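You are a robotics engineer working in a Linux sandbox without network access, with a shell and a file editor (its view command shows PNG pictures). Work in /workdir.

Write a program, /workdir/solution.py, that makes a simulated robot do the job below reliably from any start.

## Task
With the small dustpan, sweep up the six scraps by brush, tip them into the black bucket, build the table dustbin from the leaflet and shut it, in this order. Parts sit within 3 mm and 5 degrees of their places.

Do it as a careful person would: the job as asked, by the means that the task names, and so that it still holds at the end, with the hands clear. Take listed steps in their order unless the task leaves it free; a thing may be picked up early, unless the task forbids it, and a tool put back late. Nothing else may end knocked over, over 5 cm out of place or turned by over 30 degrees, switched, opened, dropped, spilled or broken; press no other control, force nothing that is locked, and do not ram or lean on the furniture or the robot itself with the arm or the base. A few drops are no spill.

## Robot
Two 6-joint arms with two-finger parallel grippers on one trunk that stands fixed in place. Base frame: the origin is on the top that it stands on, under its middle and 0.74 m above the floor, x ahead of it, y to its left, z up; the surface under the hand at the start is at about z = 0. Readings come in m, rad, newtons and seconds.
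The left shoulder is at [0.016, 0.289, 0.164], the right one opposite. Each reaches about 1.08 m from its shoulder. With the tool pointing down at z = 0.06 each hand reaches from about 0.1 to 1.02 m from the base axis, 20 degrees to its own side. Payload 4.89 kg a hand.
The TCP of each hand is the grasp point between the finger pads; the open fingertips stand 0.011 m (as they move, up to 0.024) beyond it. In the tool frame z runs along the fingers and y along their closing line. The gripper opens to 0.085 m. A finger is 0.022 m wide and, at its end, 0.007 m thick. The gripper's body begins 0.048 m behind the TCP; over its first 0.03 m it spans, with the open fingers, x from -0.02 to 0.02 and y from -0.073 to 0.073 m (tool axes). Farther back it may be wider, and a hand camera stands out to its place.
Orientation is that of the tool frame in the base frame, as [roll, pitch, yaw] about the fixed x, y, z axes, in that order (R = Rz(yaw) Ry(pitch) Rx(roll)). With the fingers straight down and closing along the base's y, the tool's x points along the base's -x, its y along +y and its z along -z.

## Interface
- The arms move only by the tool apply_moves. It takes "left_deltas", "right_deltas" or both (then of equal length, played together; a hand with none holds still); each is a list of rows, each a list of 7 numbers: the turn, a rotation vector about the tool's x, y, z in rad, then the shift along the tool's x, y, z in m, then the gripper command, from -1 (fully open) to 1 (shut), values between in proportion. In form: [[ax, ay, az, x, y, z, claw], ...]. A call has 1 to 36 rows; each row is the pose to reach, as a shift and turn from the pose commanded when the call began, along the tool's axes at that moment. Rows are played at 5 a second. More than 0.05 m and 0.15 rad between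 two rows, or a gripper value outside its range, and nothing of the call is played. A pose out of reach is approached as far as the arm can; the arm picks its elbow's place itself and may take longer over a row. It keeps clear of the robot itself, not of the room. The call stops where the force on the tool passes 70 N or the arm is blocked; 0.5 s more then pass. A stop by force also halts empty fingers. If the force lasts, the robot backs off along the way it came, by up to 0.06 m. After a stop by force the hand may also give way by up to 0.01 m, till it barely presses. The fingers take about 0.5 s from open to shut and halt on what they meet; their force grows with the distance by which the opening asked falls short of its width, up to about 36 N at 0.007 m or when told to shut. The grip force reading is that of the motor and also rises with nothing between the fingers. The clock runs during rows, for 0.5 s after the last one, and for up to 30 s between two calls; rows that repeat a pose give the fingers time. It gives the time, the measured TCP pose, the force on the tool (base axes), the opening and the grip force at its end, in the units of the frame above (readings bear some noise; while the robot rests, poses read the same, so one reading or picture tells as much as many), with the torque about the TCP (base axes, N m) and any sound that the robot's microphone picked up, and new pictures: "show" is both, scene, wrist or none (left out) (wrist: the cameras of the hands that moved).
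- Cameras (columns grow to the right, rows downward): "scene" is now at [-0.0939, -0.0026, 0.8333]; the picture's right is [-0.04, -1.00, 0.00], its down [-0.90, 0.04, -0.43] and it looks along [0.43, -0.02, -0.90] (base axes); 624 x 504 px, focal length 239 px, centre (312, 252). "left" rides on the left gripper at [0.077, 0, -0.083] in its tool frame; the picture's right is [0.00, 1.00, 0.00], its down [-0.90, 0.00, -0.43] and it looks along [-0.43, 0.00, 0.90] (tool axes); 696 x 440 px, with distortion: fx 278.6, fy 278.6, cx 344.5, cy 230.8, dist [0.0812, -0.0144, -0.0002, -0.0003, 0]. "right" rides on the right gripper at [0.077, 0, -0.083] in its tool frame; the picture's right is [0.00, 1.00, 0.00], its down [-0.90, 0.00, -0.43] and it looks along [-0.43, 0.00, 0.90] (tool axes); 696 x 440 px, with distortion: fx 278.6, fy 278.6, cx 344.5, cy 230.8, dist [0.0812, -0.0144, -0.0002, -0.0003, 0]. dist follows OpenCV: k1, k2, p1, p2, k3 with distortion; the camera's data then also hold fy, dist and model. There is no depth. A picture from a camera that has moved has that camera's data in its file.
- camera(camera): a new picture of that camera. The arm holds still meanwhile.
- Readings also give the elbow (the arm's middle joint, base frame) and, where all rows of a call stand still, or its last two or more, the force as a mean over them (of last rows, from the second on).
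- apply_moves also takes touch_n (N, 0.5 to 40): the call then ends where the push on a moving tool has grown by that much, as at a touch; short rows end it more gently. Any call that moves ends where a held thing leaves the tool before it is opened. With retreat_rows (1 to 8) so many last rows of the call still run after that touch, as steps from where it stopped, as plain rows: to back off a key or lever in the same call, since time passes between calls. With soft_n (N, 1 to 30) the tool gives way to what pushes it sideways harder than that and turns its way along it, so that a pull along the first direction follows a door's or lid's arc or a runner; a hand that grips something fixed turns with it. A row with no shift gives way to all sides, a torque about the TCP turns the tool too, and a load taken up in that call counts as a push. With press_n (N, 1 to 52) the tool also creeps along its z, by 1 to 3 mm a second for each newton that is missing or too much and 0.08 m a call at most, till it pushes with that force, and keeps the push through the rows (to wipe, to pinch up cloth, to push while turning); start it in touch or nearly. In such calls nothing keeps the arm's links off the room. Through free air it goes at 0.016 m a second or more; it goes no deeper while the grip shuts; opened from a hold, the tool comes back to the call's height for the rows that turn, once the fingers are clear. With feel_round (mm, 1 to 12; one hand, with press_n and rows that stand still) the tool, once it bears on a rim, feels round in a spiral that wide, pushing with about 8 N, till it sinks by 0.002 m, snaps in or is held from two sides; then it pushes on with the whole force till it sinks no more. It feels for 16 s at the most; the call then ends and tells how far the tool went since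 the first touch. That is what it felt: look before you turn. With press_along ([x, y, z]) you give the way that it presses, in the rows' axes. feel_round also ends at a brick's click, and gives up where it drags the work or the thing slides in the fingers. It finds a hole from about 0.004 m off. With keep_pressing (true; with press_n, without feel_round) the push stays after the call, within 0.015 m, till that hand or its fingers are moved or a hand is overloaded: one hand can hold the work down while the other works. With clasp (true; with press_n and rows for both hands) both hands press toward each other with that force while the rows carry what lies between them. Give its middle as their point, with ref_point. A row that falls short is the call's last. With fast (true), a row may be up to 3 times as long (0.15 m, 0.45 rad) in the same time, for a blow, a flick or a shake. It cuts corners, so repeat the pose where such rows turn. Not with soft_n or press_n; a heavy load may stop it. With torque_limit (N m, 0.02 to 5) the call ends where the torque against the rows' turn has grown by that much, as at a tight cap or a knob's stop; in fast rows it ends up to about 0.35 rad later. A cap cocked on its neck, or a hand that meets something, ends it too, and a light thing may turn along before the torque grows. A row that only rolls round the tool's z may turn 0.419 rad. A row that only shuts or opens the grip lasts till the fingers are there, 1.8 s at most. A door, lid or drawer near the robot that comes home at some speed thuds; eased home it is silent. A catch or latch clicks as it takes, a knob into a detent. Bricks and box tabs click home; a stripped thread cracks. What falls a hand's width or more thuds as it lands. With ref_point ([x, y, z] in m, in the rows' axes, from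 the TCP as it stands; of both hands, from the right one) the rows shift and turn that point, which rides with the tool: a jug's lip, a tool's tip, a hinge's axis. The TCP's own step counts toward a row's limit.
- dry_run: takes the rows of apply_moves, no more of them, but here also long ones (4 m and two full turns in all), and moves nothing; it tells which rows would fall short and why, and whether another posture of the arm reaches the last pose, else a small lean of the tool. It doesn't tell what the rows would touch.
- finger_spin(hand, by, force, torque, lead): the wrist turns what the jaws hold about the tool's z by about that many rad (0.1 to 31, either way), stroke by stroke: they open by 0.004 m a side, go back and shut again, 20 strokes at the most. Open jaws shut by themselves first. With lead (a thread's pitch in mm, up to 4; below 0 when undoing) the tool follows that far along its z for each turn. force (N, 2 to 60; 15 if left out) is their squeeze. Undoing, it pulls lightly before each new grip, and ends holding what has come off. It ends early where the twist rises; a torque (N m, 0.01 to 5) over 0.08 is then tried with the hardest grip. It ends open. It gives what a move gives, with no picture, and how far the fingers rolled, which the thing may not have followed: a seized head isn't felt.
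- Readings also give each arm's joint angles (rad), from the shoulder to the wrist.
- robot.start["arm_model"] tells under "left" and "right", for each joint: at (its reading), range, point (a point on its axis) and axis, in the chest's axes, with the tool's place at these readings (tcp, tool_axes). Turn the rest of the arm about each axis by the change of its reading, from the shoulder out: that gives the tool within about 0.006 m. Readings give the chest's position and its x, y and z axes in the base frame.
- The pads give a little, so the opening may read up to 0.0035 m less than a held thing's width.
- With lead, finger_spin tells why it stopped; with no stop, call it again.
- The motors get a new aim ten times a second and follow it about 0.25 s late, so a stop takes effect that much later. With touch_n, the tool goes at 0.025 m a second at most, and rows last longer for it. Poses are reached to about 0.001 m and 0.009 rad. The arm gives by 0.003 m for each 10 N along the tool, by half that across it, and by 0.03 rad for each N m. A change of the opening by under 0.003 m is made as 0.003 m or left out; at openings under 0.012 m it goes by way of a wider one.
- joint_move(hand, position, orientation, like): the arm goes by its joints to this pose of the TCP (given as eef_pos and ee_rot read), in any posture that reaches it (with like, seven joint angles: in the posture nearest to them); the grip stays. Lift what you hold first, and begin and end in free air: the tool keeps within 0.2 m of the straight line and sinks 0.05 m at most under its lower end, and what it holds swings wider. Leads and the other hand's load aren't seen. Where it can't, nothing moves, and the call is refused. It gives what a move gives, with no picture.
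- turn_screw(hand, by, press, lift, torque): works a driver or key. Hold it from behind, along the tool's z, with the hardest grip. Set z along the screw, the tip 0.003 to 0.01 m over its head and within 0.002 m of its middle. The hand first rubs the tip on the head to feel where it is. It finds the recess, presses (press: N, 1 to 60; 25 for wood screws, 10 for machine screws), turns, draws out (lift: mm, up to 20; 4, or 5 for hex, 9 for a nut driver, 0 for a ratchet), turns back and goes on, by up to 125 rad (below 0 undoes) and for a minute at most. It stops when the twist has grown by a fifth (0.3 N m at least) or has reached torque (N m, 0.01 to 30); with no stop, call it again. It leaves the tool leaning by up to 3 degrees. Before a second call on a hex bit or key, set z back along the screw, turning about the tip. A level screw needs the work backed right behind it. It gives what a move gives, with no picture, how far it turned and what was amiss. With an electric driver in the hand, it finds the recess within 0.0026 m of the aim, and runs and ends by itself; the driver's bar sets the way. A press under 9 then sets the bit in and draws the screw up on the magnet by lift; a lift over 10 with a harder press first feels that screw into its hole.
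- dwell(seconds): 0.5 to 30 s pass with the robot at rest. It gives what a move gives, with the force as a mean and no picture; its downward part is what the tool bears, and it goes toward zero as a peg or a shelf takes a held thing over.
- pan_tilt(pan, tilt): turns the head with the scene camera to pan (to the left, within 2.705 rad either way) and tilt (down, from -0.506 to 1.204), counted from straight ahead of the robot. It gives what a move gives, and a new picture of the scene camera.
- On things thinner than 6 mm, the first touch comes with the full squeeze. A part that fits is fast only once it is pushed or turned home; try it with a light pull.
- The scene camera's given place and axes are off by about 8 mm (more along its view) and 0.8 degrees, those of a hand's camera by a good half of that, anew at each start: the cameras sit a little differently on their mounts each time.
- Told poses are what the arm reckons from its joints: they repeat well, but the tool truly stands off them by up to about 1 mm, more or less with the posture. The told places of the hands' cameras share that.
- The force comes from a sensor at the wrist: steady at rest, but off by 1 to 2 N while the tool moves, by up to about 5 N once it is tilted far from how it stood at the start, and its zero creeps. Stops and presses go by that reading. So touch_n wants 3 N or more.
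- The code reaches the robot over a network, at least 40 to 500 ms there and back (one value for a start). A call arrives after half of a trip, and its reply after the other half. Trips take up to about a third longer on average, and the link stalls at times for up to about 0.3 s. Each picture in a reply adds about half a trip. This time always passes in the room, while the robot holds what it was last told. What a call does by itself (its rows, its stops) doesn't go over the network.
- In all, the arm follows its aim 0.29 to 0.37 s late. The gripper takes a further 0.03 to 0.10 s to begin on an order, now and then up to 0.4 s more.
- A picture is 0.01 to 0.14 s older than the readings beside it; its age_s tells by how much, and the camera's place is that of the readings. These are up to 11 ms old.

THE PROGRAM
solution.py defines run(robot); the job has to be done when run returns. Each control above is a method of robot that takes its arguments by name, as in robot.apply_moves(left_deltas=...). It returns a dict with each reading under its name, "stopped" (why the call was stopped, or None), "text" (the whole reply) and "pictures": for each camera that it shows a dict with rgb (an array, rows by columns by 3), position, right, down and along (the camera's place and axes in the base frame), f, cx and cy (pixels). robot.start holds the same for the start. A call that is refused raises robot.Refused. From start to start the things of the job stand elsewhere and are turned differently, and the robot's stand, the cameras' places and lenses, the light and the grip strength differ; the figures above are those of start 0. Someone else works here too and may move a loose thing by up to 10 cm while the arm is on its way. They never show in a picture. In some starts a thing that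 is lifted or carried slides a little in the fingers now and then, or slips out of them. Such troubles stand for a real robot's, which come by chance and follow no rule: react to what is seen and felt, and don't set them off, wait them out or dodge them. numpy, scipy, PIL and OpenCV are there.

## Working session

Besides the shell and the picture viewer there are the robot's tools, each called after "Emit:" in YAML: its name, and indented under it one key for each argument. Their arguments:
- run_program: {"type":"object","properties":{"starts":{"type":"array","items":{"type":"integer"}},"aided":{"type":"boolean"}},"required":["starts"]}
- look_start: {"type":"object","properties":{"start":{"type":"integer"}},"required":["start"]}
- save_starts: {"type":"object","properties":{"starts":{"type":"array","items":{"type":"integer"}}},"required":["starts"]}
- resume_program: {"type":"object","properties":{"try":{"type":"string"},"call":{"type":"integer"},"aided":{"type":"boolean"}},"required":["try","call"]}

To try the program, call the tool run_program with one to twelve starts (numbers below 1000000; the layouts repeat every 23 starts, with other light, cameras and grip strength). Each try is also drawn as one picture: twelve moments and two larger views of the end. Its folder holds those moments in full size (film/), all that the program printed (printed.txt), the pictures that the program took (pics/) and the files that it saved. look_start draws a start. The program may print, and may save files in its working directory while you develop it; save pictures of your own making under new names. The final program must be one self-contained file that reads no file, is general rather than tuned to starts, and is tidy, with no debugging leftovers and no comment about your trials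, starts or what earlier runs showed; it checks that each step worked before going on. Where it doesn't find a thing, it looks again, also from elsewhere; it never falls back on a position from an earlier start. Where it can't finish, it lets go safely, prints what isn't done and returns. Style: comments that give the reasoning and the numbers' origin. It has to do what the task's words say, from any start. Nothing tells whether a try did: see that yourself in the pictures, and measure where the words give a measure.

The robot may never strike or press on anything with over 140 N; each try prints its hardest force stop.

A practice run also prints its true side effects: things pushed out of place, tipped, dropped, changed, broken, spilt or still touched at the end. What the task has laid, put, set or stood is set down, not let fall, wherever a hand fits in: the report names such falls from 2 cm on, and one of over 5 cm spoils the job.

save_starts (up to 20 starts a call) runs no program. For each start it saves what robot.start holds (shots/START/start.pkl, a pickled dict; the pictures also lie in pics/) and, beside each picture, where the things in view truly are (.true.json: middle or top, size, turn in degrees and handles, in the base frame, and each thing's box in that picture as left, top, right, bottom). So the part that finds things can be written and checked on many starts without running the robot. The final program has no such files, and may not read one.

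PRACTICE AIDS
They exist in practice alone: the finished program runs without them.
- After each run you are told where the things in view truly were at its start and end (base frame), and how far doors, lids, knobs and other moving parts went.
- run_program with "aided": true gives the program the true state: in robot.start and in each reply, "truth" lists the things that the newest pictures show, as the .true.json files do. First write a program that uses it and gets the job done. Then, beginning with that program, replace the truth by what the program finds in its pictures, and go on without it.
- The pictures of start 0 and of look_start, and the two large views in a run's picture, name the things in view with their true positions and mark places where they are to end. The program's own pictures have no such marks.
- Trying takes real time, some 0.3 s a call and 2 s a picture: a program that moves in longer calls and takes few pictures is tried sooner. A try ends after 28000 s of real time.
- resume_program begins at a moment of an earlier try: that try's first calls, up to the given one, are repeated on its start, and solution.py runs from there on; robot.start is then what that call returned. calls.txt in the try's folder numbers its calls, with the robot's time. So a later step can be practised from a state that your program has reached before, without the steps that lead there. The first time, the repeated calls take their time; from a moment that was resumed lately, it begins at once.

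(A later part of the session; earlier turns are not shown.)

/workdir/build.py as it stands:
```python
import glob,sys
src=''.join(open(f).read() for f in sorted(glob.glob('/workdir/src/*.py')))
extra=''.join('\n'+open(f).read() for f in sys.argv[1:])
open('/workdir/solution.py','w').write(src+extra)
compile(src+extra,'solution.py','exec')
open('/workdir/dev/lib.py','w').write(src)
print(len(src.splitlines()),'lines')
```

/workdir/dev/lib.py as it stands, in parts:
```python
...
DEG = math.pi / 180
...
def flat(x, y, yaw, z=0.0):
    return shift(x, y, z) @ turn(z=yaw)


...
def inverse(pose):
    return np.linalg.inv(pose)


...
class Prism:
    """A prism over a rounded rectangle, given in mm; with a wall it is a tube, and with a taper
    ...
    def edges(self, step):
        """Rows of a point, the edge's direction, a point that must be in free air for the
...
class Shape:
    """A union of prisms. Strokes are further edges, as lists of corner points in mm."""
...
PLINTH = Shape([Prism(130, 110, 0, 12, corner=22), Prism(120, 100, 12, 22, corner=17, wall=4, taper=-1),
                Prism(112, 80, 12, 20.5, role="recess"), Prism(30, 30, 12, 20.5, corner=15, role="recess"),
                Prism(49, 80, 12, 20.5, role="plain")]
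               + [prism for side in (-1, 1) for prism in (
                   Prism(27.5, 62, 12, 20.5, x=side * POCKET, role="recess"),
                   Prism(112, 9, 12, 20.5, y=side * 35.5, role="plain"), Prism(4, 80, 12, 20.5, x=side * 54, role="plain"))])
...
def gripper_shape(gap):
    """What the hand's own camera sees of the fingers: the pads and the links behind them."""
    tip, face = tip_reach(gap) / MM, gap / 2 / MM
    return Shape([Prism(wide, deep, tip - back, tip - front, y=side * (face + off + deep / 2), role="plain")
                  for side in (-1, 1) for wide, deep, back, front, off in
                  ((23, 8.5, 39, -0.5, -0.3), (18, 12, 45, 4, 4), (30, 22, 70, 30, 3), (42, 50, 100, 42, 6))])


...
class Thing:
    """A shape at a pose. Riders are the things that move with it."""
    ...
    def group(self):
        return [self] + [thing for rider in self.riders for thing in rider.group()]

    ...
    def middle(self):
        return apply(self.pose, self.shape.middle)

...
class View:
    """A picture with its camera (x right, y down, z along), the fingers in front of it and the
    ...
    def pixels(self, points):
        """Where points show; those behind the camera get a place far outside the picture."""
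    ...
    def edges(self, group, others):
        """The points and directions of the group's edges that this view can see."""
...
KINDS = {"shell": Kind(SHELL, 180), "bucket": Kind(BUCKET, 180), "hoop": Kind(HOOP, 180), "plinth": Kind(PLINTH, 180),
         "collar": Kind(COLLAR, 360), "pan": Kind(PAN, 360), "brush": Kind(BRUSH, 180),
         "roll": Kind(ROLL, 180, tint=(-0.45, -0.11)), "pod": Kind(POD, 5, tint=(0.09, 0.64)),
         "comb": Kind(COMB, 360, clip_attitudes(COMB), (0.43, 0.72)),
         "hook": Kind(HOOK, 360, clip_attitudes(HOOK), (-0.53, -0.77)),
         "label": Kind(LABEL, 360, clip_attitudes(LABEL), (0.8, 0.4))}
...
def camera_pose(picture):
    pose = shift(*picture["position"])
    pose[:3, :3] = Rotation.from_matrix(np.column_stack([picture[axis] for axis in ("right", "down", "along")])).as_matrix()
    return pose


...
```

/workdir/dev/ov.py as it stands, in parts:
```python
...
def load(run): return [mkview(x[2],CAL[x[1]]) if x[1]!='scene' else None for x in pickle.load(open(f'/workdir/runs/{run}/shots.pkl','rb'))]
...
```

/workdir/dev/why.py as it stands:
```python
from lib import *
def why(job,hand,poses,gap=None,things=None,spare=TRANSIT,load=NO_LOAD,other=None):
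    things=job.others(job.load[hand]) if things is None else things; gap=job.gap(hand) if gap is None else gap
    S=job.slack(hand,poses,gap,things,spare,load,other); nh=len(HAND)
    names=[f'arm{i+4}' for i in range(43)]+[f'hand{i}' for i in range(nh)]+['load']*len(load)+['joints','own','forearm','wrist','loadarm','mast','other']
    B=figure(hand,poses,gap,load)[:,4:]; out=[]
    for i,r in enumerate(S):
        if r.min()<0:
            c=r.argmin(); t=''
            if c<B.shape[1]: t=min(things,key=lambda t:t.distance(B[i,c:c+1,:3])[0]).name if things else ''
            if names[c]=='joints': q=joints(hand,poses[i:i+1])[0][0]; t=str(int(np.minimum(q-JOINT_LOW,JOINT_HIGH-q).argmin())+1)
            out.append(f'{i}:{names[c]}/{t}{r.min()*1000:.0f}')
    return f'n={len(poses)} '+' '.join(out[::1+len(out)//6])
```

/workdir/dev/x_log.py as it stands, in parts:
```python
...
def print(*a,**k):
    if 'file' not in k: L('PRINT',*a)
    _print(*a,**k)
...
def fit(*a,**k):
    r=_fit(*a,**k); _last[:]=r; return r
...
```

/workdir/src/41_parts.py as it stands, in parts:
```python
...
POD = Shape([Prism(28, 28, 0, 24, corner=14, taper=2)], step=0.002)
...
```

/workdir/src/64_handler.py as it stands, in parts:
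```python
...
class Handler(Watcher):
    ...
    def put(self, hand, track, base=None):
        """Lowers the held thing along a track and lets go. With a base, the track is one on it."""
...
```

```bash
cd /workdir && echo '{"snap":"/workdir/runs/025_start5/snap1.pkl","skip":[1]}' > dev/cfg.json; python3 build.py dev/x_log.py; cat dev/all.sh; cat dev/fake.py | head -90
```

```text
2390 lines
#!/bin/bash
export OMP_NUM_THREADS=1 OPENBLAS_NUM_THREADS=1; cd /workdir/dev; mkdir -p out
echo ${@:-$(seq 0 22)} | tr ' ' '\n' | xargs -P2 -I{} sh -c 'timeout 500 python3 fake.py {} > out/{}.txt 2>&1'
for n in ${@:-$(seq 0 22)}; do cat out/$n.txt; done | cut -c1-420
import os,sys,pickle,time,traceback,types
sys.path.insert(0,'/workdir/dev')
import lib
from lib import *
from sv import world
from why import why
class Refused(Exception): pass
class Robot:
    Refused=Refused
    def __init__(s,n):
        s.start=pickle.load(open(f'/workdir/shots/{n}/start.pkl','rb')); s.r={k:v for k,v in s.start.items() if k!='pictures'}; s.width={h:0 for h in HANDS}; s.calls=0; s.rows=0
    def apply_moves(s,**o):
        s.calls+=1; r=dict(s.r,stopped=None,heard='snap' if o.get('press_n',0)>=10 else None)
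        for h in HANDS:
            R=o.get(h+'_deltas')
            if not R: continue
            assert 1<=len(R)<=36; R=np.array(R); s.rows+=len(R)
            P=np.array([nudge(np.r_[x[3:6],x[:3]]) for x in R]); Q=np.concatenate([[np.eye(4)],P]); D=inverse(Q[:-1])@Q[1:]
            if norm(D[:,:3,3]).max()>0.05 or norm(rotvec(D)).max()>0.15: raise Refused('row too long')
            p=shift(*r[h+'_eef_pos']); p[:3,:3]=Rotation.from_euler('xyz',r[h+'_ee_rot']).as_matrix(); s.path=(h,p@Q); p=p@P[-1]
            r[h+'_eef_pos']=p[:3,3]; r[h+'_ee_rot']=Rotation.from_matrix(p[:3,:3]).as_euler('xyz'); r[h+'_finger_gap']=max((1-R[-1,6])/2*FULL_GAP,s.width[h])
        s.r=r; return r
class Job(Builder):
    def __init__(s,robot,n): super().__init__(robot); s.n=n; s.pics=0; s.picks=[]; s.true=np.array(pickle.load(open(f'/workdir/dev/cal/s{n}.pkl','rb'))); s.strokes=0
    def look(s,hand): s.pics+=1; return types.SimpleNamespace(fingers=[Thing('f',None,s.pose(hand))],camera=np.eye(4))
    def take_stock(s,chart):
        s.things=world(s.n); s.table=s.named('table'); s.named('collar').riders=[s.named('lid')]
        if s.n==4: s.named('pan').put(flat(0.135,-0.635,165*DEG+math.pi)@shift(0,-0.0855))
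    def follow_up(s,*a,**k): return True
    def inspect(s,t): s.look_at(t.middle(),0.17,3,(35,50)); s.inspected.append(t)
    def find(s,t): s.missing.remove(t)
    def litter(s,*a): return list(s.true)
    def pan_is_empty(s): return True
    def pick(s,t,w):
        s.robot.width[w.hand]=0; g=s.grip
        def grip(h,gap):
            if gap==0: s.robot.width[h]=w.grasp.width
            return g(h,gap)
        s.grip=grip
        try: super().pick(t,w)
        finally: del s.grip
        s.picks.append(f'{t.name}:{w.hand[0]}{round(lean_of(s.pose(w.hand))/DEG)}/{round(lean_of(w.track.poses[-1]@w.grasp.pose)/DEG)}')
    def stage(s,thing,tracks,starts,ends):
        r=super().stage(thing,tracks,starts,ends)
        if os.environ.get('DBG'): print('  stage',thing.name,thing.middle().round(2),{h:(len(starts[h]),len(ends[h])) for h in HANDS},'->',[(round(float(t.cost),1),t.poses[-1][:2,3].round(2).tolist()) for t in r])
        return r
    def blockers(s,thing,test):
        r=super().blockers(thing,test)
        if os.environ.get('DBG'): print('  blockers',thing.name,[t.name for t in r])
        return r
    def let_go(s,h,g): s.robot.width[h]=0; super().let_go(h,g)
    def send(s,steps,**o):
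        st=super().send(steps,**o); h,P=s.robot.path
        if len(steps)==1 and apart(P[0],P[-1])[0]>0.001:
            Q=lines(P,0.015); ts=[t for t in s.others(s.load[h]) if t.name!='scrap']; f=sys._getframe(1); fs=[]
            while f: fs.append(f.f_code.co_name); f=f.f_back
            if 'run_legs' in fs:
                S=s.slack(h,Q,s.gap(h),ts,0,s.load_points(h),s.balls(OTHER[h])[0])
                if S[:,:-7].min()<-0.006 or S[:,-7:].min()<-0.012: print('  HIT',h,fs[3:7],why(s,h,Q,s.gap(h),ts,0,s.load_points(h),s.balls(OTHER[h])[0])[:150])
        if s.load[h] and s.load[h].name=='brush' and len(s.true):
            B=P@s.hold[h]
            if B[:,2,3].max()<0.008 and apart(B[0],B[-1])[0]>0.02:
                B=lines(B,0.003); sg=np.sign((B[-1,:3,3]-B[0,:3,3])@B[len(B)//2,:3,1]); s.strokes+=1
                rows=np.array([(b[0,3],b[1,3],yaw_of(b)+(sg<0)*math.pi) for b in B])
                s.true=np.c_[brushed(s.true[None,:,:2],rows[None])[0],np.zeros(len(s.true))]
                L=apply(inverse(s.named('pan').pose),s.true); s.true=s.true[~((L[:,1]>0.01)&(np.abs(L[:,0])<0.055))]
        return st
import os
_steps=lib.steps_of
def steps_of(job):
    S=list(_steps(job).items()); part=os.environ.get('PART','')
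    return dict(S[:2] if part=='s' else S[:1]+[('x',lambda:setattr(job,'things',job.others(*job.scraps())))]+S[2:] if part=='b' else S)
lib.steps_of=steps_of
_p=print
lib.print=lambda t:_p(t.split(' Not done')[0])
lib.blot_on=lambda *a:0
lib.mount_error=lambda v:np.eye(4); lib.Chart=lambda *a:None
lib.fit=lambda t,*a,**k:(1-abs(tilt_of(t.pose)),100)
if __name__=='__main__':
  for n in map(int,sys.argv[1:]):
    t0=time.time(); r=Robot(n); J=[]; lib.Builder=lambda robot:(J.append(Job(robot,n)),J[0])[1]
    print(f'--- {n}',flush=True)
    try: lib.run(r)
    except Exception: traceback.print_exc(limit=-3,file=sys.stdout)
    j=J[0]; pickle.dump([(t.name,t.pose) for t in j.things],open(f'/workdir/dev/out/e{n}.pkl','wb')); p=j.named('plinth').pose
    print(f'{time.time()-t0:.0f}s calls {r.calls} rows {r.rows} pics {j.pics} strokes {j.strokes} site {p[0,3]:.2f} {p[1,3]:.2f} {yaw_of(p)/DEG:.0f}',*j.picks,flush=True)
```

Emit:
resume_program:
  try: "025_start5"
  call: 51
  aided: true

```text
start 5: the program ran to its end; ended at 1001 s after 414 calls; force stops 0; side effects: none; picture: runs/037_start5/film.png
truly, at the start (base frame, m): small dustpan middle [0.195, -0.226, 0.02], turned -93.0 degrees; black bucket middle [0.323, 0.497, 0.057], turned 112.0 degrees; bin plinth middle [0.241, 0.092, 0.011], turned -156.0 degrees; small bag roll middle [0.534, -0.17, 0.013], turned -54.0 degrees; small bag roll middle [0.403, -0.121, 0.013], turned -145.0 degrees; charcoal pod middle [0.37, -0.044, 0.012], turned -15.0 degrees; liner hoop middle [0.41, 0.241, 0.006], turned -101.0 degrees; bin shell middle [0.238, 0.296, 0.069], turned -86.0 degrees; lid collar middle [0.563, 0.449, 0.018], turned 6.0 degrees; brush comb middle [0.356, 0.071, 0.011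], turned -105.0 degrees; brush hook middle [0.381, 0.011, 0.012], turned 40.0 degrees; label clip middle [0.453, 0.072, 0.009], turned -20.0 degrees; table bin lid middle [0.556, 0.518, 0.085], turned to 96.0 degrees (shut 0.0, open 96.0); leaflet middle [0.614, 0.118, 0.133], turned -90.0 degrees; hand brush middle [0.435, -0.192, 0.042], turned -10.0 degrees; bristles middle [0.436, -0.184, 0.015], turned to -0.0 degrees (shut -45.0, open 45.0)
truly, at the end (base frame, m): small dustpan middle [0.195, -0.226, 0.02], turned -93.0 degrees; black bucket middle [0.323, 0.497, 0.057], turned 112.0 degrees; bin plinth middle [0.219, 0.056, 0.011], turned 90.0 degrees; small bag roll middle [0.218, 0.019, 0.025], turned 90.0 degrees; small bag roll middle [0.219, 0.093, 0.025], turned 90.0 degrees; charcoal pod middle [0.35, -0.142, 0.012], turned -14.0 degrees; liner hoop middle [0.41, 0.241, 0.006], turned -101.0 degrees; bin shell middle [0.239, 0.296, 0.069], turned -87.0 degrees; lid collar middle [0.563, 0.449, 0.018], turned 6.0 degrees; brush comb middle [0.356, 0.071, 0.011], turned -105.0 degrees; brush hook middle [0.381, 0.011, 0.012], turned 40.0 degrees; label clip middle [0.453, 0.072, 0.009], turned -20.0 degrees; leaflet middle [0.614, 0.118, 0.133], turned -90.0 degrees; hand brush middle [0.435, -0.192, 0.042], turned -10.0 degrees; table bin lid middle [0.556, 0.518, 0.085], turned to 96.0 degrees (shut 0.0, open 96.0); bristles middle [0.433, -0.201, 0.015], turned to -0.0 degrees (shut -45.0, open 45.0)
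truly, parts that move: table bin lid turns from 0 (shut) to 96 (open) degrees: 96 at the start, 96 to 96 on the way, 96 at the end; bristles turns from -45 (shut) to 45 (open) degrees: -0 at the start, -0 to -0 on the way, -0 at the end; bristles turns from -45 (shut) to 45 (open) degrees: -0 at the start, -0 to -0 on the way, -0 at the end; bristles turns from -45 (shut) to 45 (open) degrees: -0 at the start, -0 to -0 on the way, -0 at the end
Trouble: the roll does not go down into its place.
Trouble: the roll does not go down into its place.
Trouble: the roll does not go down into its place.
Trouble: the pod does not go down into its place.
Trouble: the pod does not go down into its place.
Trouble: the pod does not go down into its place.
Trouble: the fingers did not close as they should on the pod.
Trouble: the pod does not go down into its place.
Stopped: the pod does not go down into its place
```

```bash
cd /workdir && ./lg | cut -c1-170 | head -150
```

```text
[  51     0] ==== 2 lay the plinth (real 0s)
[  51     0] site (220.0 60.0 0.0 y-90 t0.0) []
[  51     0] bring plinth
[  51     0]  pick plinth <left w49 c0.33 at[ 0.  0. 35.] lean0>
[  57   152]   fu plinth pic16 0.74/549 d[0.1 0.9 0. ] 0.1deg (239.1 93.4 0.0 y24 t0.0)  | true-mid [ 2. -1.  0.] y-156.0 t0
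[  59   158]   feel left False left [0.4 0.1 0.2] F [-1.  0.  1.]
[  60   160]   grip left 48.3
[  62   162]   fu plinth pic17 0.63/399 d[-0.7 -0.5  1.1] 0.7deg (238.0 93.1 26.3 y24 t0.5)  | true-mid [ 2. -0. -1.] y-156.0 t0
[  62   162]  put left to(220.0 60.0 0.0 y-90 t0.0)
[  65   171]   fu plinth pic18 0.63/399 d[-0.   0.2 -0.1] 0.2deg (220.0 60.3 25.1 y-90 t0.5)  | true-mid [ 1. -1. -0.] y90.0 t0
[  67   175]   feel left True left [-0.1 -0.  -5.5] F [-0. -0. -1.]
[  70   179]  fu plinth pic19 0.72/547 d[-0.1  0.8  0. ] 0.2deg (219.9 60.8 0.0 y-90 t0.0)  | true-mid [ 1. -1. -0.] y90.0 t0
[  70   179] ==== 3 lay the rolls in (real 35s)
[  70   179] seat roll 0.01
[  70   179]  pick roll <right w60 c0.74 at[ 0.  0. 33.] lean0>
[  74   187]   fu roll pic20 0.64/149 d[ 1.4 -0.   0. ] 0.3deg (534.1 -169.9 -0.2 y127 t0.0)  | true-mid [-0. -0.  1.] y-54.0 t0
[  76   193]   feel right False left [-0.3  0.4  0. ] F [-0.  0.  1.]
[  77   195]   grip right 59.8
[  79   197]   fu roll pic21 0.54/140 d[ 0.4 -0.1  0.1] 0.3deg (534.3 -170.3 24.2 y126 t0.3)  | true-mid [-0.  0.  0.] y-54.0 t1
[  79   197]  put right to(219.7 22.5 12.0 y-90 t0.0) plinth
[  85   214]   fu roll pic22 0.66/141 d[ 0.  -2.7  2.6] 2.0deg (220.3 19.5 49.7 y-90 t1.9)  | true-mid [ 1.  2. -2.] y90.0 t1
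[  85   214]   fu plinth pic22 0.63/412 d[ 0.4 -0.3 -0.6] 0.1deg (220.3 60.5 -0.6 y-90 t0.0)  | true-mid [ 1. -0.  1.] y90.0 t0
[  87   215]   fu roll pic23 0.69/140 d[-0.4  0.1  0.6] 0.3deg (219.7 22.0 46.7 y-90 t0.2)  | true-mid [ 0.  2. -2.] y90.0 t1
[  87   215]   fu plinth pic23 0.64/415 d[-0.2  0.1 -0. ] 0.0deg (220.1 60.6 -0.6 y-90 t0.0)  | true-mid [ 1. -1.  1.] y90.0 t0
[  89   220]   feel right True left [-0.5 -0.5 -7.2] F [-0. -1.  2.]
[  91   223]   fu roll pic24 0.68/142 d[ 0.  -0.   0.1] 0.2deg (219.9 22.2 46.6 y-90 t0.1)  | true-mid [ 0.  3. -2.] y90.0 t1
[  91   223]   fu plinth pic24 0.62/410 d[ 0.3  1.3 -0. ] 0.3deg (220.4 62.0 -0.6 y-90 t0.0)  | true-mid [ 1. -1.  1.] y90.0 t0
[  93   227]   feel right True left [  0.2  -0.4 -15. ] F [-1.  0. -0.]
[  95   229]   fu roll pic25 0.65/141 d[-0.2  0.6 -0.2] 0.2deg (219.4 26.0 46.4 y-90 t0.3)  | true-mid [ 1.  2. -2.] y91.0 t2
[  95   229]   fu plinth pic25 0.64/417 d[-0.4  0.1  0. ] 0.1deg (220.0 62.1 -0.6 y-90 t0.0)  | true-mid [ 1. -1.  1.] y90.0 t0
[  97   234]   feel right True left [-0.4 -0.5 -7. ] F [ 0. -0.  1.]
[  99   237]   fu roll pic26 0.69/140 d[-0.1 -0.5  0.2] 0.3deg (219.1 22.3 46.3 y-90 t0.2)  | true-mid [ 1.  3. -2.] y90.0 t2
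[  99   237]   fu plinth pic26 0.63/412 d[-0.1  0.  -0.2] 0.1deg (219.9 62.1 -0.8 y-90 t0.0)  | true-mid [ 0. -1.  1.] y90.0 t0
[ 101   242]   feel right True left [ 0.1  0.1 -7.3] F [-1. -0.  1.]
[ 102   244]   RAISE Trouble the roll does not go down into its place in put
[ 102   244]  PRINT Trouble: the roll does not go down into its place.
[ 106   259]  feel right True left [ -0.3  -0.5 -12.8] F [ 1. -0.  1.]
[ 108   264]  lose roll
[ 108   264]  find roll
[ 118   281]   locate roll [0.62 0.31] (536.0 -172.6 -0.2 y128 t0.0)  | true-mid [-0. -0.  1.] y-53.0 t4
[ 118   281]  pick roll <right w60 c0.79 at[ 0.  0. 33.] lean0>
[ 122   290]   fu roll pic30 0.62/149 d[ 0.4 -0.6  0. ] 0.2deg (536.4 -173.1 -0.2 y128 t0.0)  | true-mid [-0.  0.  1.] y-53.0 t4
[ 124   297]   feel right False left [ 0.2 -0.5  0.4] F [0. 0. 1.]
[ 125   298]   grip right 59.8
[ 127   301]   fu roll pic31 0.58/141 d[-0.1  0.3  1. ] 0.1deg (536.2 -172.6 25.5 y128 t0.1)  | true-mid [-0. -0. -0.] y-52.0 t4
[ 127   301]  put right to(219.8 23.8 11.2 y90 t0.0) plinth
[ 131   309]   fu roll pic32 0.68/141 d[-0.1  2.2  1.8] 1.7deg (219.1 26.6 48.7 y90 t1.8)  | true-mid [-0. -2. -2.] y-90.0 t4
[ 131   309]   fu plinth pic32 0.67/459 d[ 0.1  0.4 -0.2] 0.6deg (220.0 62.5 -1.1 y-90 t0.0)  | true-mid [-0.  1.  1.] y90.0 t0
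[ 133   311]   fu roll pic33 0.69/143 d[0.  0.2 0.6] 0.5deg (220.7 24.6 45.9 y91 t0.3)  | true-mid [ 0. -3. -2.] y-90.0 t2
[ 133   311]   fu plinth pic33 0.65/463 d[ 0.1 -0.1  0.1] 0.0deg (220.1 62.4 -1.0 y-90 t0.0)  | true-mid [-0.  1.  1.] y90.0 t0
[ 135   316]   feel right True left [-0.6 -0.4 -8.1] F [0. 0. 1.]
[ 137   318]   fu roll pic34 0.72/143 d[ 0.2 -0.3 -0.1] 0.3deg (220.6 23.7 45.7 y91 t0.2)  | true-mid [ 0. -3. -2.] y-90.0 t2
[ 137   318]   fu plinth pic34 0.65/474 d[ 0.2 -2.3  0.1] 0.2deg (220.3 60.1 -0.9 y-90 t0.0)  | true-mid [ 1. -0.  1.] y90.0 t0
[ 139   324]   feel right True left [-0.2  0.1 -8. ] F [ 0. -0.  0.]
[ 141   326]   fu roll pic35 0.70/143 d[ 0.  -0.1  0.2] 0.1deg (220.1 22.8 45.9 y90 t0.1)  | true-mid [-0. -3. -2.] y-90.0 t2
[ 141   326]   fu plinth pic35 0.66/473 d[ 0.1 -0.9  0.1] 0.4deg (220.4 59.2 -0.8 y-90 t0.0)  | true-mid [1. 1. 1.] y90.0 t0
[ 143   331]   feel right True left [ 0.2  0.  -7.8] F [1. 1. 1.]
[ 145   333]   fu roll pic36 0.69/143 d[-0.   0.2  0.5] 0.2deg (219.1 20.0 46.1 y90 t0.3)  | true-mid [-0. -3. -3.] y-91.0 t1
[ 145   333]   fu plinth pic36 0.65/475 d[-0.2 -3.1 -0.1] 0.8deg (220.2 56.1 -0.9 y-91 t0.0)  | true-mid [-0. -0.  1.] y89.0 t0
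[ 147   337]   feel right True left [  0.    0.2 -16.2] F [-0. -0.  1.]
[ 148   340]   RAISE Trouble the roll does not go down into its place in put
[ 148   340]  PRINT Trouble: the roll does not go down into its place.
[ 152   351]  feel right True left [  0.2   0.3 -13.1] F [ 0. -0.  1.]
[ 154   356]  lose roll
[ 154   356]  find roll
[ 164   373]   locate roll [0.61 0.32] (537.3 -175.1 -0.2 y128 t0.0)  | true-mid [ 1. -1.  1.] y-52.0 t0
[ 164   373]  pick roll <right w60 c0.94 at[ 0.  0. 33.] lean0>
[ 168   381]   fu roll pic40 0.57/148 d[-0.5  0.1  0. ] 0.6deg (536.8 -175.0 -0.2 y127 t0.0)  | true-mid [ 1. -1.  1.] y-52.0 t0
[ 170   387]   feel right False left [-0.3  0.4  0.2] F [-0.  0.  0.]
[ 171   389]   grip right 59.8
[ 173   391]   fu roll pic41 0.68/142 d[ 1.1 -2.2  2.5] 0.9deg (538.2 -177.5 27.0 y127 t1.2)  | true-mid [-1.  1. -3.] y-52.0 t0
[ 173   391]  put right to(219.5 17.8 11.1 y89 t0.0) plinth
[ 177   400]   fu roll pic42 0.71/142 d[-0.4 -0.2  0.9] 0.2deg (219.5 17.4 47.0 y89 t0.4)  | true-mid [ 1.  2. -3.] y-91.0 t2
[ 177   400]   fu plinth pic42 0.62/410 d[-0.3  1.2  0.4] 0.1deg (219.9 57.2 -0.6 y-91 t0.0)  | true-mid [ 1. -1.  1.] y89.0 t0
[ 179   405]   feel right True left [ 0.4  0.1 -7.2] F [ 0. -0.  1.]
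[ 181   407]   fu roll pic43 0.70/141 d[-0.3 -0.3  0.4] 0.2deg (218.4 18.6 46.3 y88 t0.3)  | true-mid [ 1.  2. -3.] y-91.0 t2
[ 181   407]   fu plinth pic43 0.63/407 d[-0.1  0.9 -0.1] 0.3deg (219.8 58.1 -0.7 y-91 t0.0)  | true-mid [ 1. -1.  1.] y89.0 t0
[ 183   412]   feel right True left [ -0.5  -0.3 -12.7] F [0. 0. 0.]
[ 185   414]   fu roll pic44 0.71/139 d[-0.1  0.   0.2] 0.4deg (217.9 21.0 47.0 y89 t0.2)  | true-mid [ 0.  2. -3.] y-91.0 t2
[ 185   414]   fu plinth pic44 0.63/412 d[0.1 0.7 0.2] 0.1deg (219.9 58.9 -0.5 y-91 t0.0)  | true-mid [ 0. -1.  0.] y89.0 t0
[ 187   419]   feel right True left [-0.2 -0.3 -7.6] F [-0. -0.  1.]
[ 189   421]   fu roll pic45 0.71/139 d[-0.2  0.1 -0.1] 0.2deg (217.6 19.6 46.4 y89 t0.4)  | true-mid [ 0.  3. -3.] y-91.0 t2
[ 189   421]   fu plinth pic45 0.63/407 d[-0.7  0.4 -0. ] 0.1deg (219.2 59.2 -0.5 y-91 t0.0)  | true-mid [ 1. -0.  1.] y89.0 t0
[ 191   426]   feel right True left [ 0.1  0.1 -7.3] F [ 1. -0.  1.]
[ 192   429]   RAISE Trouble the roll does not go down into its place in put
[ 192   429]  PRINT Trouble: the roll does not go down into its place.
[ 196   440]  feel right True left [ -1.    0.1 -13.1] F [0. 0. 1.]
[ 198   445]  lose roll
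[ 198   445]  find roll
[ 206   460]   locate roll [0.65 0.35] (535.0 -171.6 -0.2 y129 t0.0)  | true-mid [ 1. -1.  1.] y-52.0 t2
[ 206   460]  pick roll <right w60 c1.02 at[ 0.  0. 30.] lean0>
[ 210   468]   fu roll pic49 0.59/149 d[-0.3 -0.1  0. ] 0.5deg (534.7 -171.8 -0.2 y128 t0.0)  | true-mid [ 1. -1.  1.] y-52.0 t2
[ 212   474]   feel right False left [0.1 0.2 0.4] F [0. 1. 0.]
[ 213   476]   grip right 59.8
[ 215   478]   fu roll pic50 0.64/139 d[ 1.2 -2.3  2.1] 0.5deg (535.6 -174.2 26.9 y128 t0.5)  | true-mid [-1.  1. -1.] y-52.0 t2
[ 215   478]  put right to(218.2 21.0 15.5 y-91 t0.0) plinth
[ 220   493]   fu roll pic51 0.64/144 d[-0.1  0.9  1.2] 0.5deg (217.7 21.4 47.8 y-91 t0.5)  | true-mid [ 0. -2. -2.] y89.0 t1
[ 220   493]   fu plinth pic51 0.65/479 d[ 0.2 -0.  -0.6] 0.5deg (219.4 59.2 -1.1 y-91 t0.0)  | true-mid [1. 1. 1.] y89.0 t0
[ 222   499]   feel right True left [ 0.3  0.6 -4.1] F [1. 0. 1.]
[ 225   503]  fu plinth pic52 0.69/532 d[-0.4 -2.9 -0.1] 0.1deg (219.1 56.2 -1.2 y-91 t0.0)  | true-mid [1. 1. 1.] y89.0 t0
[ 225   503]  fu roll pic52 0.69/149 d[-0.8 -3.9  2.6] 0.5deg (218.0 17.1 13.5 y-91 t0.3)  | true-mid [ 0.  2. -1.] y89.0 t7
[ 225   503] seat roll 0.01
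[ 225   503]  pick roll <right w60 c0.95 at[10.  0. 31.] lean0>
[ 229   512]   fu roll pic53 0.54/152 d[ 0.6 -0.2  0. ] 0.3deg (402.8 -121.1 -0.2 y35 t0.0)  | true-mid [0. 0. 1.] y-145.0 t0
[ 231   518]   feel right False left [0.1 0.1 0.2] F [ 3.  2. -2.]
[ 232   520]   grip right 59.8
[ 234   523]   fu roll pic54 0.63/143 d[-0.5  0.3  4.1] 0.4deg (402.0 -121.1 28.7 y35 t0.3)  | true-mid [ 1.  0. -3.] y-145.0 t0
[ 234   523]  put right to(219.6 88.2 12.5 y-91 t30.0) plinth
[ 238   533]   fu roll pic55 0.61/141 d[-0.1 -0.1 -0.5] 0.3deg (219.5 88.2 46.7 y-91 t30.5)  | true-mid [ 0. -3. -3.] y89.0 t30
[ 238   533]   fu plinth pic55 0.54/482 d[ 0.1 -0.   0.3] 0.1deg (219.2 56.2 -0.9 y-91 t0.0)  | true-mid [1. 1. 1.] y89.0 t0
[ 240   538]   feel right True left [-0.5 -0.1 -7.3] F [1. 0. 1.]
[ 242   540]   fu roll pic56 0.59/141 d[0.  0.  0.1] 0.3deg (220.1 88.1 47.8 y-91 t30.4)  | true-mid [-0. -2. -3.] y90.0 t30
[ 242   540]   fu plinth pic56 0.55/483 d[ 0.2 -0.9  0.2] 0.3deg (219.4 55.3 -0.7 y-90 t0.0)  | true-mid [ 1. -0.  1.] y90.0 t0
[ 244   546]   feel right True left [ 0.1 -0.2 -6.9] F [1. 0. 1.]
[ 247   550]  fu plinth pic57 0.62/630 d[-0.3 -0.3 -0.3] 0.1deg (219.1 55.0 -1.0 y-90 t0.0)  | true-mid [ 1. -0.  1.] y90.0 t0
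[ 247   550]  fu roll pic57 0.60/151 d[-0.8 -0.1  1. ] 1.1deg (219.0 87.1 14.0 y-90 t30.2)  | true-mid [ 0. -0.  0.] y90.0 t30
[ 247   550] ==== 4 lay the pod in (real 369s)
[ 247   550] seat pod 0.01
[ 247   550]  pick pod <left w28 c0.74 at[ 0.  0. 36.] lean0>
[ 253   565]   fu pod pic58 0.56/83 d[-0.5  0.2  0. ] 0.3deg (368.2 -42.8 0.0 y-2 t0.0)  | true-mid [ 2. -1. -0.] y-15.0 t0
[ 255   572]   feel left False left [-0.2 -0.3 -0.3] F [-1. -0.  1.]
[ 256   573]   grip left 27.5
[ 258   576]   fu pod pic59 0.54/73 d[-0.1  0.7  0.3] 2.5deg (367.7 -41.8 24.9 y-2 t2.1)  | true-mid [ 2. -0.  0.] y-15.0 t1
[ 258   576]  put left to(219.1 55.0 11.0 y-90 t0.0) plinth
[ 262   584]   fu pod pic60 0.60/68 d[ 0.1 -0.   0.8] 3.7deg (219.0 56.5 47.0 y-90 t3.5)  | true-mid [-0. -2. -1.] y-103.0 t2
[ 262   584]   fu plinth pic60 0.59/564 d[-0.4  0.1  1. ] 0.1deg (218.7 55.2 -0.0 y-90 t0.0)  | true-mid [ 1. -0.  0.] y90.0 t0
[ 264   586]   fu pod pic61 0.52/64 d[-0.6  0.1  0.4] 1.2deg (218.2 54.5 47.3 y-90 t1.0)  | true-mid [-1. -2. -1.] y-103.0 t6
[ 264   586]   fu plinth pic61 0.59/562 d[-0.1  0.4  0.2] 0.0deg (218.6 55.5 0.2 y-90 t0.0)  | true-mid [ 1. -1. -0.] y90.0 t0
[ 266   590]   feel left True left [  0.   -0.1 -14.5] F [-0.  0.  1.]
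[ 268   593]   fu pod pic62 0.41/62 d[-0.8  1.1  0.7] 0.2deg (217.5 56.4 48.0 y-90 t0.2)  | true-mid [-2. -2. -2.] y-103.0 t5
[ 268   593]   fu plinth pic62 0.59/562 d[-0.  -0.1 -0.2] 0.0deg (218.6 55.4 -0.0 y-90 t0.0)  | true-mid [ 1. -0.  0.] y90.0 t0
[ 270   597]   feel left True left [ -0.1  -0.2 -15.9] F [-0. -0.  1.]
[ 272   599]   fu pod pic63 0.44/61 d[ 0.3  0.4 -2.4] 2.3deg (218.0 57.9 44.2 y-90 t2.3)  | true-mid [-3. -3. -0.] y-103.0 t5
[ 272   599]   fu plinth pic63 0.58/581 d[ 0.2 -0.3  0.2] 0.0deg (218.8 55.1 0.2 y-90 t0.0)  | true-mid [ 1. -0. -0.] y90.0 t0
[ 274   601]   fu pod pic64 0.42/59 d[ 0.4 -0.9  1. ] 0.4deg (219.4 53.8 48.5 y-90 t0.9)  | true-mid [-4. -3. -1.] y-103.0 t7
[ 274   601]   fu plinth pic64 0.59/581 d[ 0.1  0.4 -0.2] 0.1deg (218.9 55.5 0.0 y-90 t0.0)  | true-mid [ 1. -1. -0.] y90.0 t0
[ 276   605]   feel left True left [ -0.4  -0.  -15. ] F [0. 0. 1.]
[ 278   608]   fu pod pic65 0.40/60 d[-0.3  0.8 -1.1] 1.0deg (218.0 55.6 45.9 y-90 t1.4)  | true-mid [-5. -3.  0.] y-103.0 t6
[ 278   608]   fu plinth pic65 0.57/573 d[-0.2 -0.3 -0. ] 0.0deg (218.7 55.3 -0.0 y-90 t0.0)  | true-mid [ 1. -0.  0.] y90.0 t0
[ 280   612]   feel left True left [ -0.   -0.2 -14. ] F [0. 0. 1.]
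[ 281   614]   RAISE Trouble the pod does not go down into its place in put
[ 281   614]  PRINT Trouble: the pod does not go down into its place.
[ 285   626]  feel left True left [ -0.6  -0.3 -11.5] F [-1.  0.  1.]
[ 287   631]  lose pod
[ 287   631]  find pod
[ 301   663]   locate pod [0.54 0.54] (372.8 -48.8 0.0 y2 t0.0)  | true-mid [ 0. -0.  0.] y-15.0 t0
[ 301   663]  pick pod <left w28 c0.75 at[ 0.  0. 36.] lean0>
[ 307   680]   fu pod pic69 0.62/83 d[-0.6 -0.9  0. ] 0.0deg (372.2 -49.7 0.0 y2 t0.0)  | true-mid [1. 1. 0.] y-15.0 t0
[ 309   686]   feel left False left [-0.5  0.5 -0.4] F [-0. -0.  1.]
[ 310   687]   grip left 27.9
```

```bash
cd /workdir && ls runs/037_start5/pics | head -12; cat runs/037_start5/pics/$(ls runs/037_start5/pics | grep json | tail -1) | head -c 700; cat dev/pp.py; python3 - <<'EOF'
import json,glob
d=json.load(open(sorted(glob.glob('/workdir/shots/5/pics/*.true.json'))[0]))
for t in (d if isinstance(d,list) else d['things']): print({k:v for k,v in t.items() if k in('name','size')})
EOF
```

```text
069_right.json
069_right.png
076_left.json
076_left.png
083_left.json
083_left.png
086_left.json
086_left.png
092_left.json
092_left.png
097_right.json
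097_right.png
{"position": [0.2059, -0.0253, 0.1625], "right": [-0.9838, 0.1778, 0.0224], "down": [0.1676, 0.8692, 0.4653], "along": [0.0632, 0.4615, -0.8849], "f": 278.6, "cx": 344.5, "cy": 230.8, "fy": 278.6, "dist": [0.0812, -0.0144, -0.0002, -0.0003, 0], "model": "radial", "age_s": 0.015}import sys,glob,cv2,numpy as np
run=sorted(glob.glob('/workdir/runs/%s*'%sys.argv[1]))[-1]; F=sorted(glob.glob(run+'/pics/*.png')); F=[f for f in F if not f.split('/')[-1].startswith('000')]
ims=[]
for a in sys.argv[2:]:
    f=F[int(a)-1]; im=cv2.imread(f); im=cv2.resize(im,(696,440)); cv2.putText(im,a+' '+f.split('/')[-1],(5,20),0,0.6,(0,255,255),2); ims.append(im)
ims+=[0*ims[0]]*(len(ims)%2 if len(ims)>1 else 0)
cv2.imwrite('/workdir/pics/t.png',np.vstack([np.hstack(ims[i:i+2]) for i in range(0,len(ims),2)]))
{'name': 'small dustpan', 'size': [0.11, 0.171, 0.04]}
{'name': 'black bucket', 'size': [0.118, 0.098, 0.114]}
{'name': 'bin plinth', 'size': [0.13, 0.11, 0.022]}
{'name': 'small bag roll', 'size': [0.025, 0.06, 0.025]}
{'name': 'small bag roll', 'size': [0.025, 0.06, 0.025]}
{'name': 'charcoal pod', 'size': [0.028, 0.028, 0.024]}
{'name': 'liner hoop', 'size': [0.128, 0.108, 0.012]}
{'name': 'bin shell', 'size': [0.137, 0.117, 0.138]}
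{'name': 'lid collar', 'size': [0.186, 0.145, 0.036]}
{'name': 'brush comb', 'size': [0.029, 0.03, 0.022]}
{'name': 'brush hook', 'size': [0.031, 0.03, 0.024]}
{'name': 'label clip', 'size': [0.042, 0.018, 0.022]}
{'name': 'table bin lid'}
{'name': 'leaflet', 'size': [0.42, 0.193, 0.265]}
{'name': 'hand brush', 'size': [0.085, 0.034, 0.024]}
{'name': 'bristles'}
```

```bash
cd /workdir && cat > dev/ov.py <<'EOF'
import sys,glob,json,pickle; sys.path.insert(0,'/workdir/dev')
from lib import *
def load(run,pic,first,gap,snap):
    run=sorted(glob.glob('/workdir/runs/%s*'%run))[-1]; F=[f for f in sorted(glob.glob(run+'/pics/*.png'),key=lambda f:int(f.split('/')[-1].split('_')[0])) if not f.split('/')[-1].startswith('000')]
    f=F[pic-first]; p=json.load(open(f[:-3]+'json')); p['rgb']=cv2.imread(f)[...,::-1].copy(); h='left' if 'left' in f else 'right'; d=pickle.load(open(snap,'rb'))
    told=camera_pose(p); return View(p,told@d['mount_error'][h],Thing('f',gripper_shape(gap),told@inverse(d['mount'][h])),np.zeros((0,4)))
def draw(v,things,centre,half=110,zoom=3,gamma=0.6):
    im=cv2.resize((255*(v.rgb[...,::-1]/255.)**gamma).astype('u1'),None,fx=zoom,fy=zoom,interpolation=cv2.INTER_CUBIC)
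    for t,c in things:
        pts,_=v.edges(t.group(),[x for x,_ in things if x.name!=t.name])
        for u in (v.pixels(pts)+0.5)*zoom-0.5: cv2.circle(im,tuple(np.rint(u).astype(int)),1,c,-1)
    u=(v.pixels(centre)*zoom).astype(int); H=half*zoom; im=cv2.copyMakeBorder(im,H,H,H,H,cv2.BORDER_CONSTANT)
    return im[u[1]:u[1]+2*H,u[0]:u[0]+2*H]
EOF
python3 - <<'EOF'
import sys; sys.path.insert(0,'/workdir/dev')
from ov import *
S='/workdir/runs/025_start5/snap1.pkl'; ims=[]
for pic,name,pose,gap,pl in ((21,'roll',flat(0.5343,-0.1703,126*DEG,0.0242),0.06,None),(22,'roll',flat(0.2203,0.0222,-90*DEG,0.0471),0.06,flat(.2203,.0605,-90*DEG)),(59,'pod',flat(.3677,-.0418,-2*DEG,.0249),0.028,None),(60,'pod',flat(.2189,.0565,-90*DEG,.0462),0.028,flat(.2187,.0552,-90*DEG))):
    v=load('037',pic,15,gap,S); t=Thing(name,KINDS[name].shape,pose)
    ims.append(draw(v,[(t,(0,0,255))]+([(Thing('plinth',PLINTH,pl),(0,255,255))] if pl is not None else []),t.middle(),half=115))
cv2.imwrite('/workdir/pics/t.png',np.vstack([np.hstack(ims[:2]),np.hstack(ims[2:])]))
EOF
```

```text
(no output)
```

View /workdir/pics/t.png

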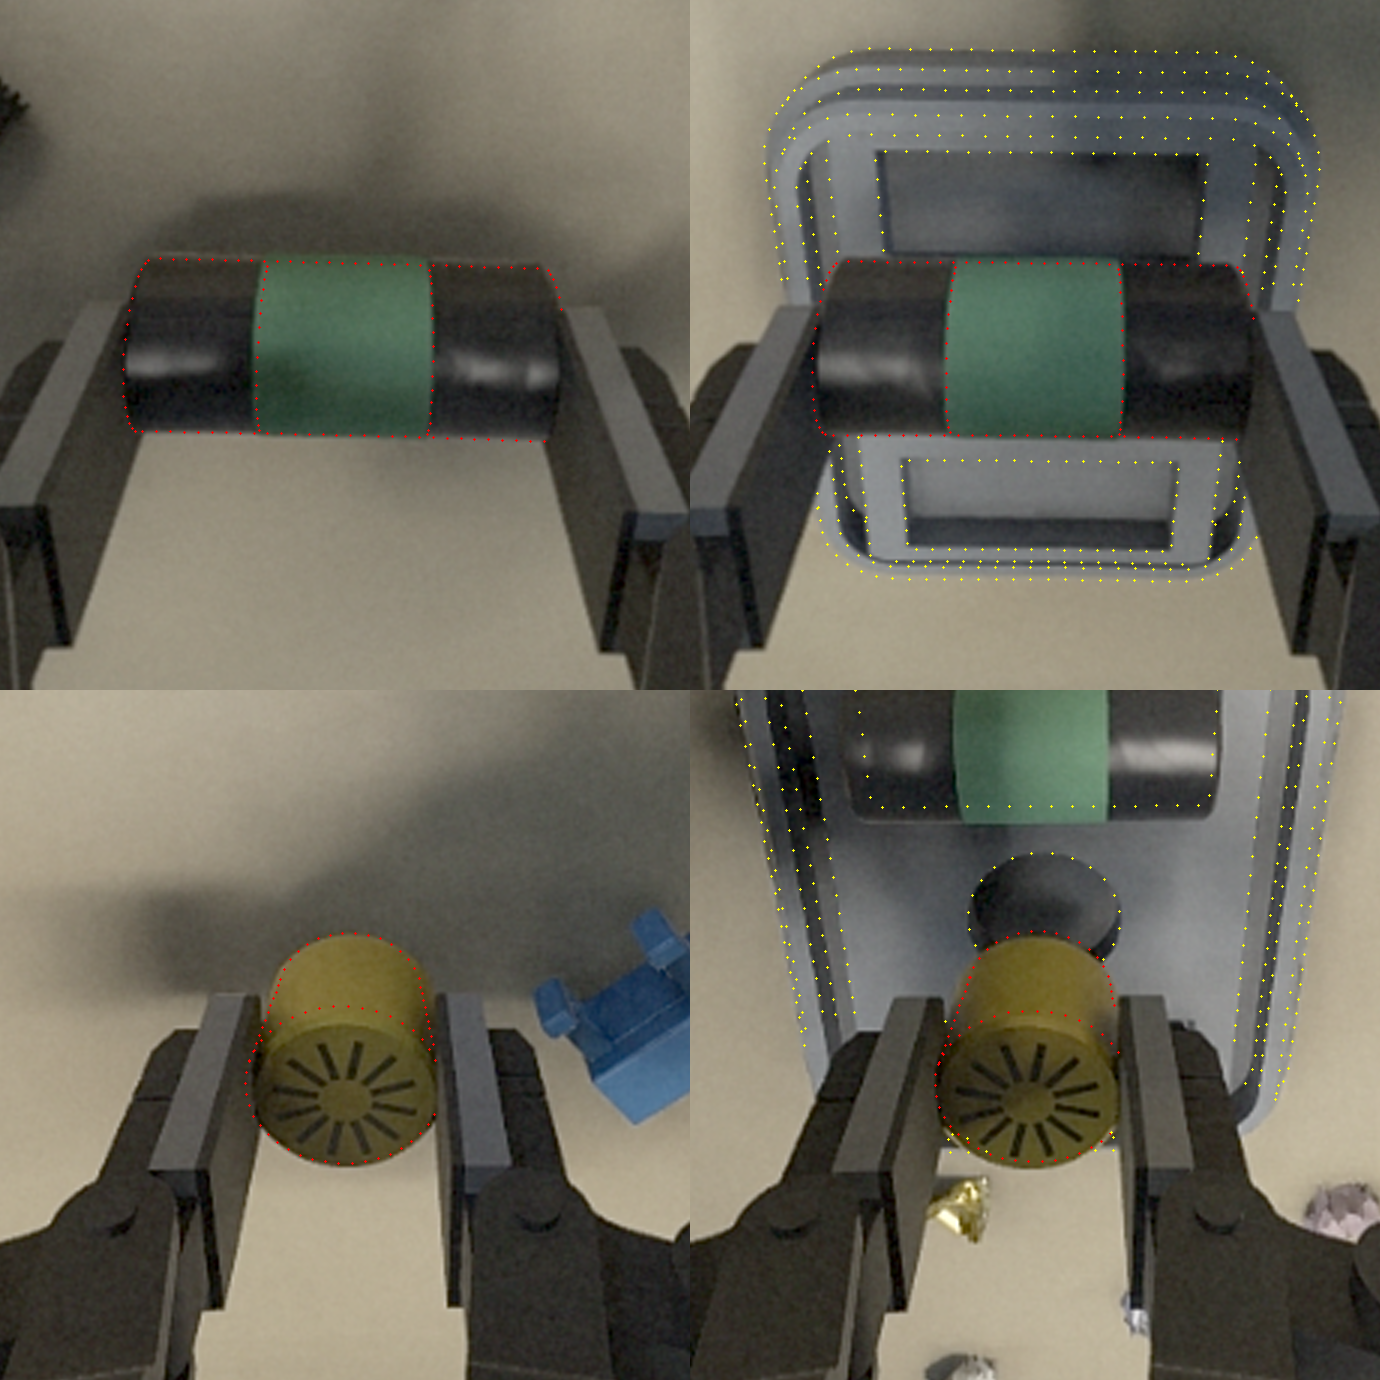

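```bash
cd /workdir && python3 - <<'EOF'
import sys; sys.path.insert(0,'/workdir/dev')
from ov import *
S='/workdir/runs/025_start5/snap1.pkl'; ims=[]
for pic,gap in ((66,.085),(67,.085),(68,.085),(69,.04)):
    v=load('037',pic,15,gap,S); t=Thing('pod',POD,flat(.3722,-.0497,0) if pic==69 else flat(.3728,-.0488,0))
    ims.append(np.vstack([draw(v,[],t.middle(),half=35,zoom=5),draw(v,[(t,(0,0,255))],t.middle(),half=35,zoom=5)]))
cv2.imwrite('/workdir/pics/t.png',np.hstack(ims))
EOF
```

```text
(no output)
```

View /workdir/pics/t.png

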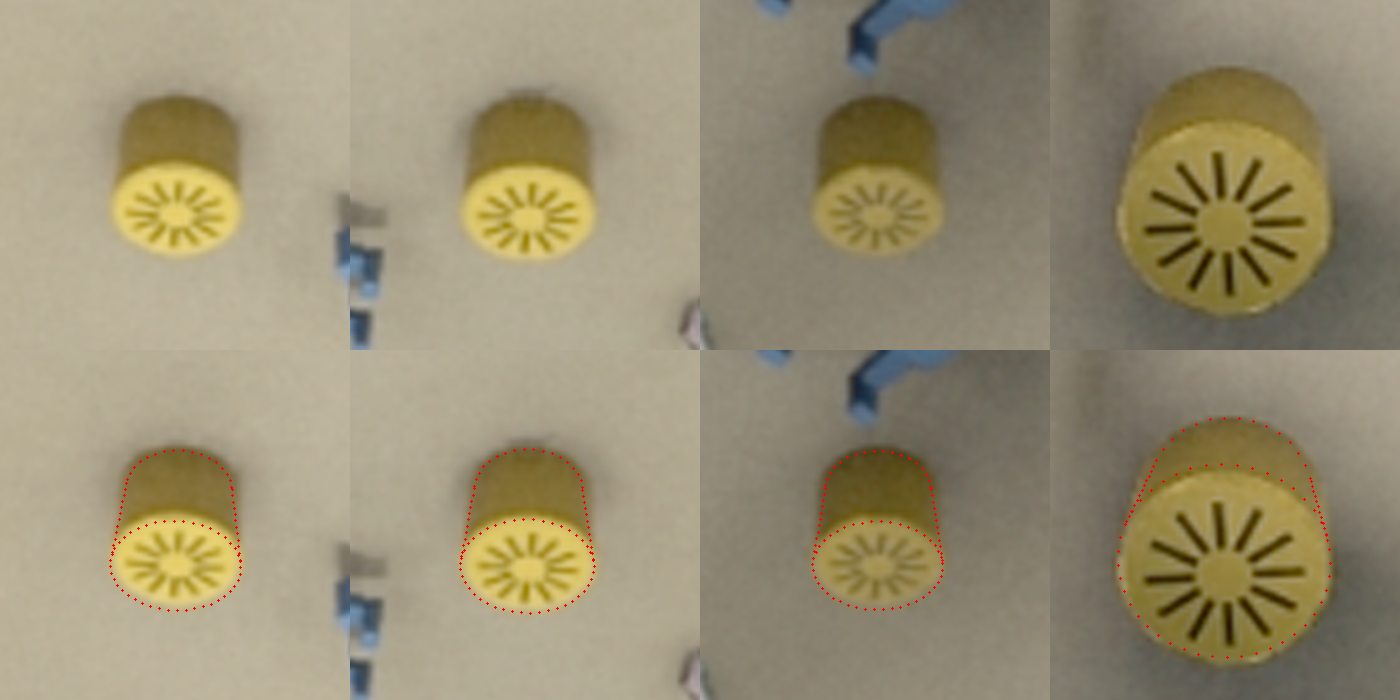

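```bash
cd /workdir && cat > dev/ed.py <<'EOF'
def sub(f,a,b):
    import glob
    f=glob.glob('/workdir/src/%s*'%f)[0] if f.isdigit() else f
    s=open(f).read(); assert s.count(a)==1,(f,a,s.count(a)); open(f,'w').write(s.replace(a,b))
EOF
python3 - <<'EOF'
import sys; sys.path.insert(0,'/workdir/dev')
from ov import *
S='/workdir/runs/025_start5/snap1.pkl'
V=[load('037',pic,15,gap,S) for pic,gap in ((66,.085),(67,.085),(68,.085),(69,.04))]; H=[load('037',p,15,.028,S) for p in (59,60)]
for d,lo,hi,tp in ((28,0,24,2),(28,0,24,0),(27.5,0.4,23.6,0),(27.2,0.5,23.5,0),(27.5,0.5,24,0),(27.5,0.8,23.5,0.3),(28,.5,23.5,.5)):
    sh=Shape([Prism(d,d,lo,hi,corner=d/2,taper=tp)],step=0.002); t=Thing('pod',sh,flat(.3725,-.049,0)); r=fit(t,V,[],(.002,.002,0,0,0,0)); p=t.pose.copy(); out=[]
    for v in V: t.put(p); s=fit(t,[v],[],(.002,.002,0,0,0,0))[0]; out.append((round(s,2),np.round((t.pose-p)[:2,3]*1000,1).tolist()))
    print(d,lo,hi,tp,round(r[0],2),np.round(p[:2,3]*1000,1),out)
EOF
```

```text
28 0 24 2 0.52 [372.4 -48.8] [(np.float64(0.77), [-1.5, -0.4]), (np.float64(0.81), [1.1, -0.8]), (np.float64(0.82), [0.7, 1.5]), (np.float64(0.65), [-0.2, -0.9])]
28 0 24 0 0.45 [372.  -48.5] [(np.float64(0.53), [-3.8, -2.0]), (np.float64(0.5), [1.5, -1.2]), (np.float64(0.52), [1.3, 1.1]), (np.float64(0.61), [-0.0, -0.0])]
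27.5 0.4 23.6 0 0.55 [372.3 -48.6] [(np.float64(0.58), [-1.1, -0.7]), (np.float64(0.58), [0.9, -0.8]), (np.float64(0.61), [0.8, 0.4]), (np.float64(0.63), [-0.6, 0.4])]
27.2 0.5 23.5 0 0.59 [372.4 -48.7] [(np.float64(0.6), [-1.1, -0.5]), (np.float64(0.6), [0.7, -0.6]), (np.float64(0.67), [0.6, 0.4]), (np.float64(0.63), [-0.9, 0.4])]
27.5 0.5 24 0 0.53 [372.3 -48.6] [(np.float64(0.56), [-1.6, -0.8]), (np.float64(0.56), [1.3, -1.0]), (np.float64(0.59), [0.9, 1.0]), (np.float64(0.62), [-0.5, 0.3])]
27.5 0.8 23.5 0.3 0.63 [372.3 -48.7] [(np.float64(0.69), [-0.7, -0.4]), (np.float64(0.7), [0.6, -0.5]), (np.float64(0.74), [0.7, 0.5]), (np.float64(0.71), [-0.5, 0.1])]
28 0.5 23.5 0.5 0.64 [372.1 -48.5] [(np.float64(0.66), [-0.4, -0.5]), (np.float64(0.68), [0.5, -0.5]), (np.float64(0.69), [0.8, 0.1]), (np.float64(0.82), [-0.2, 0.2])]
```

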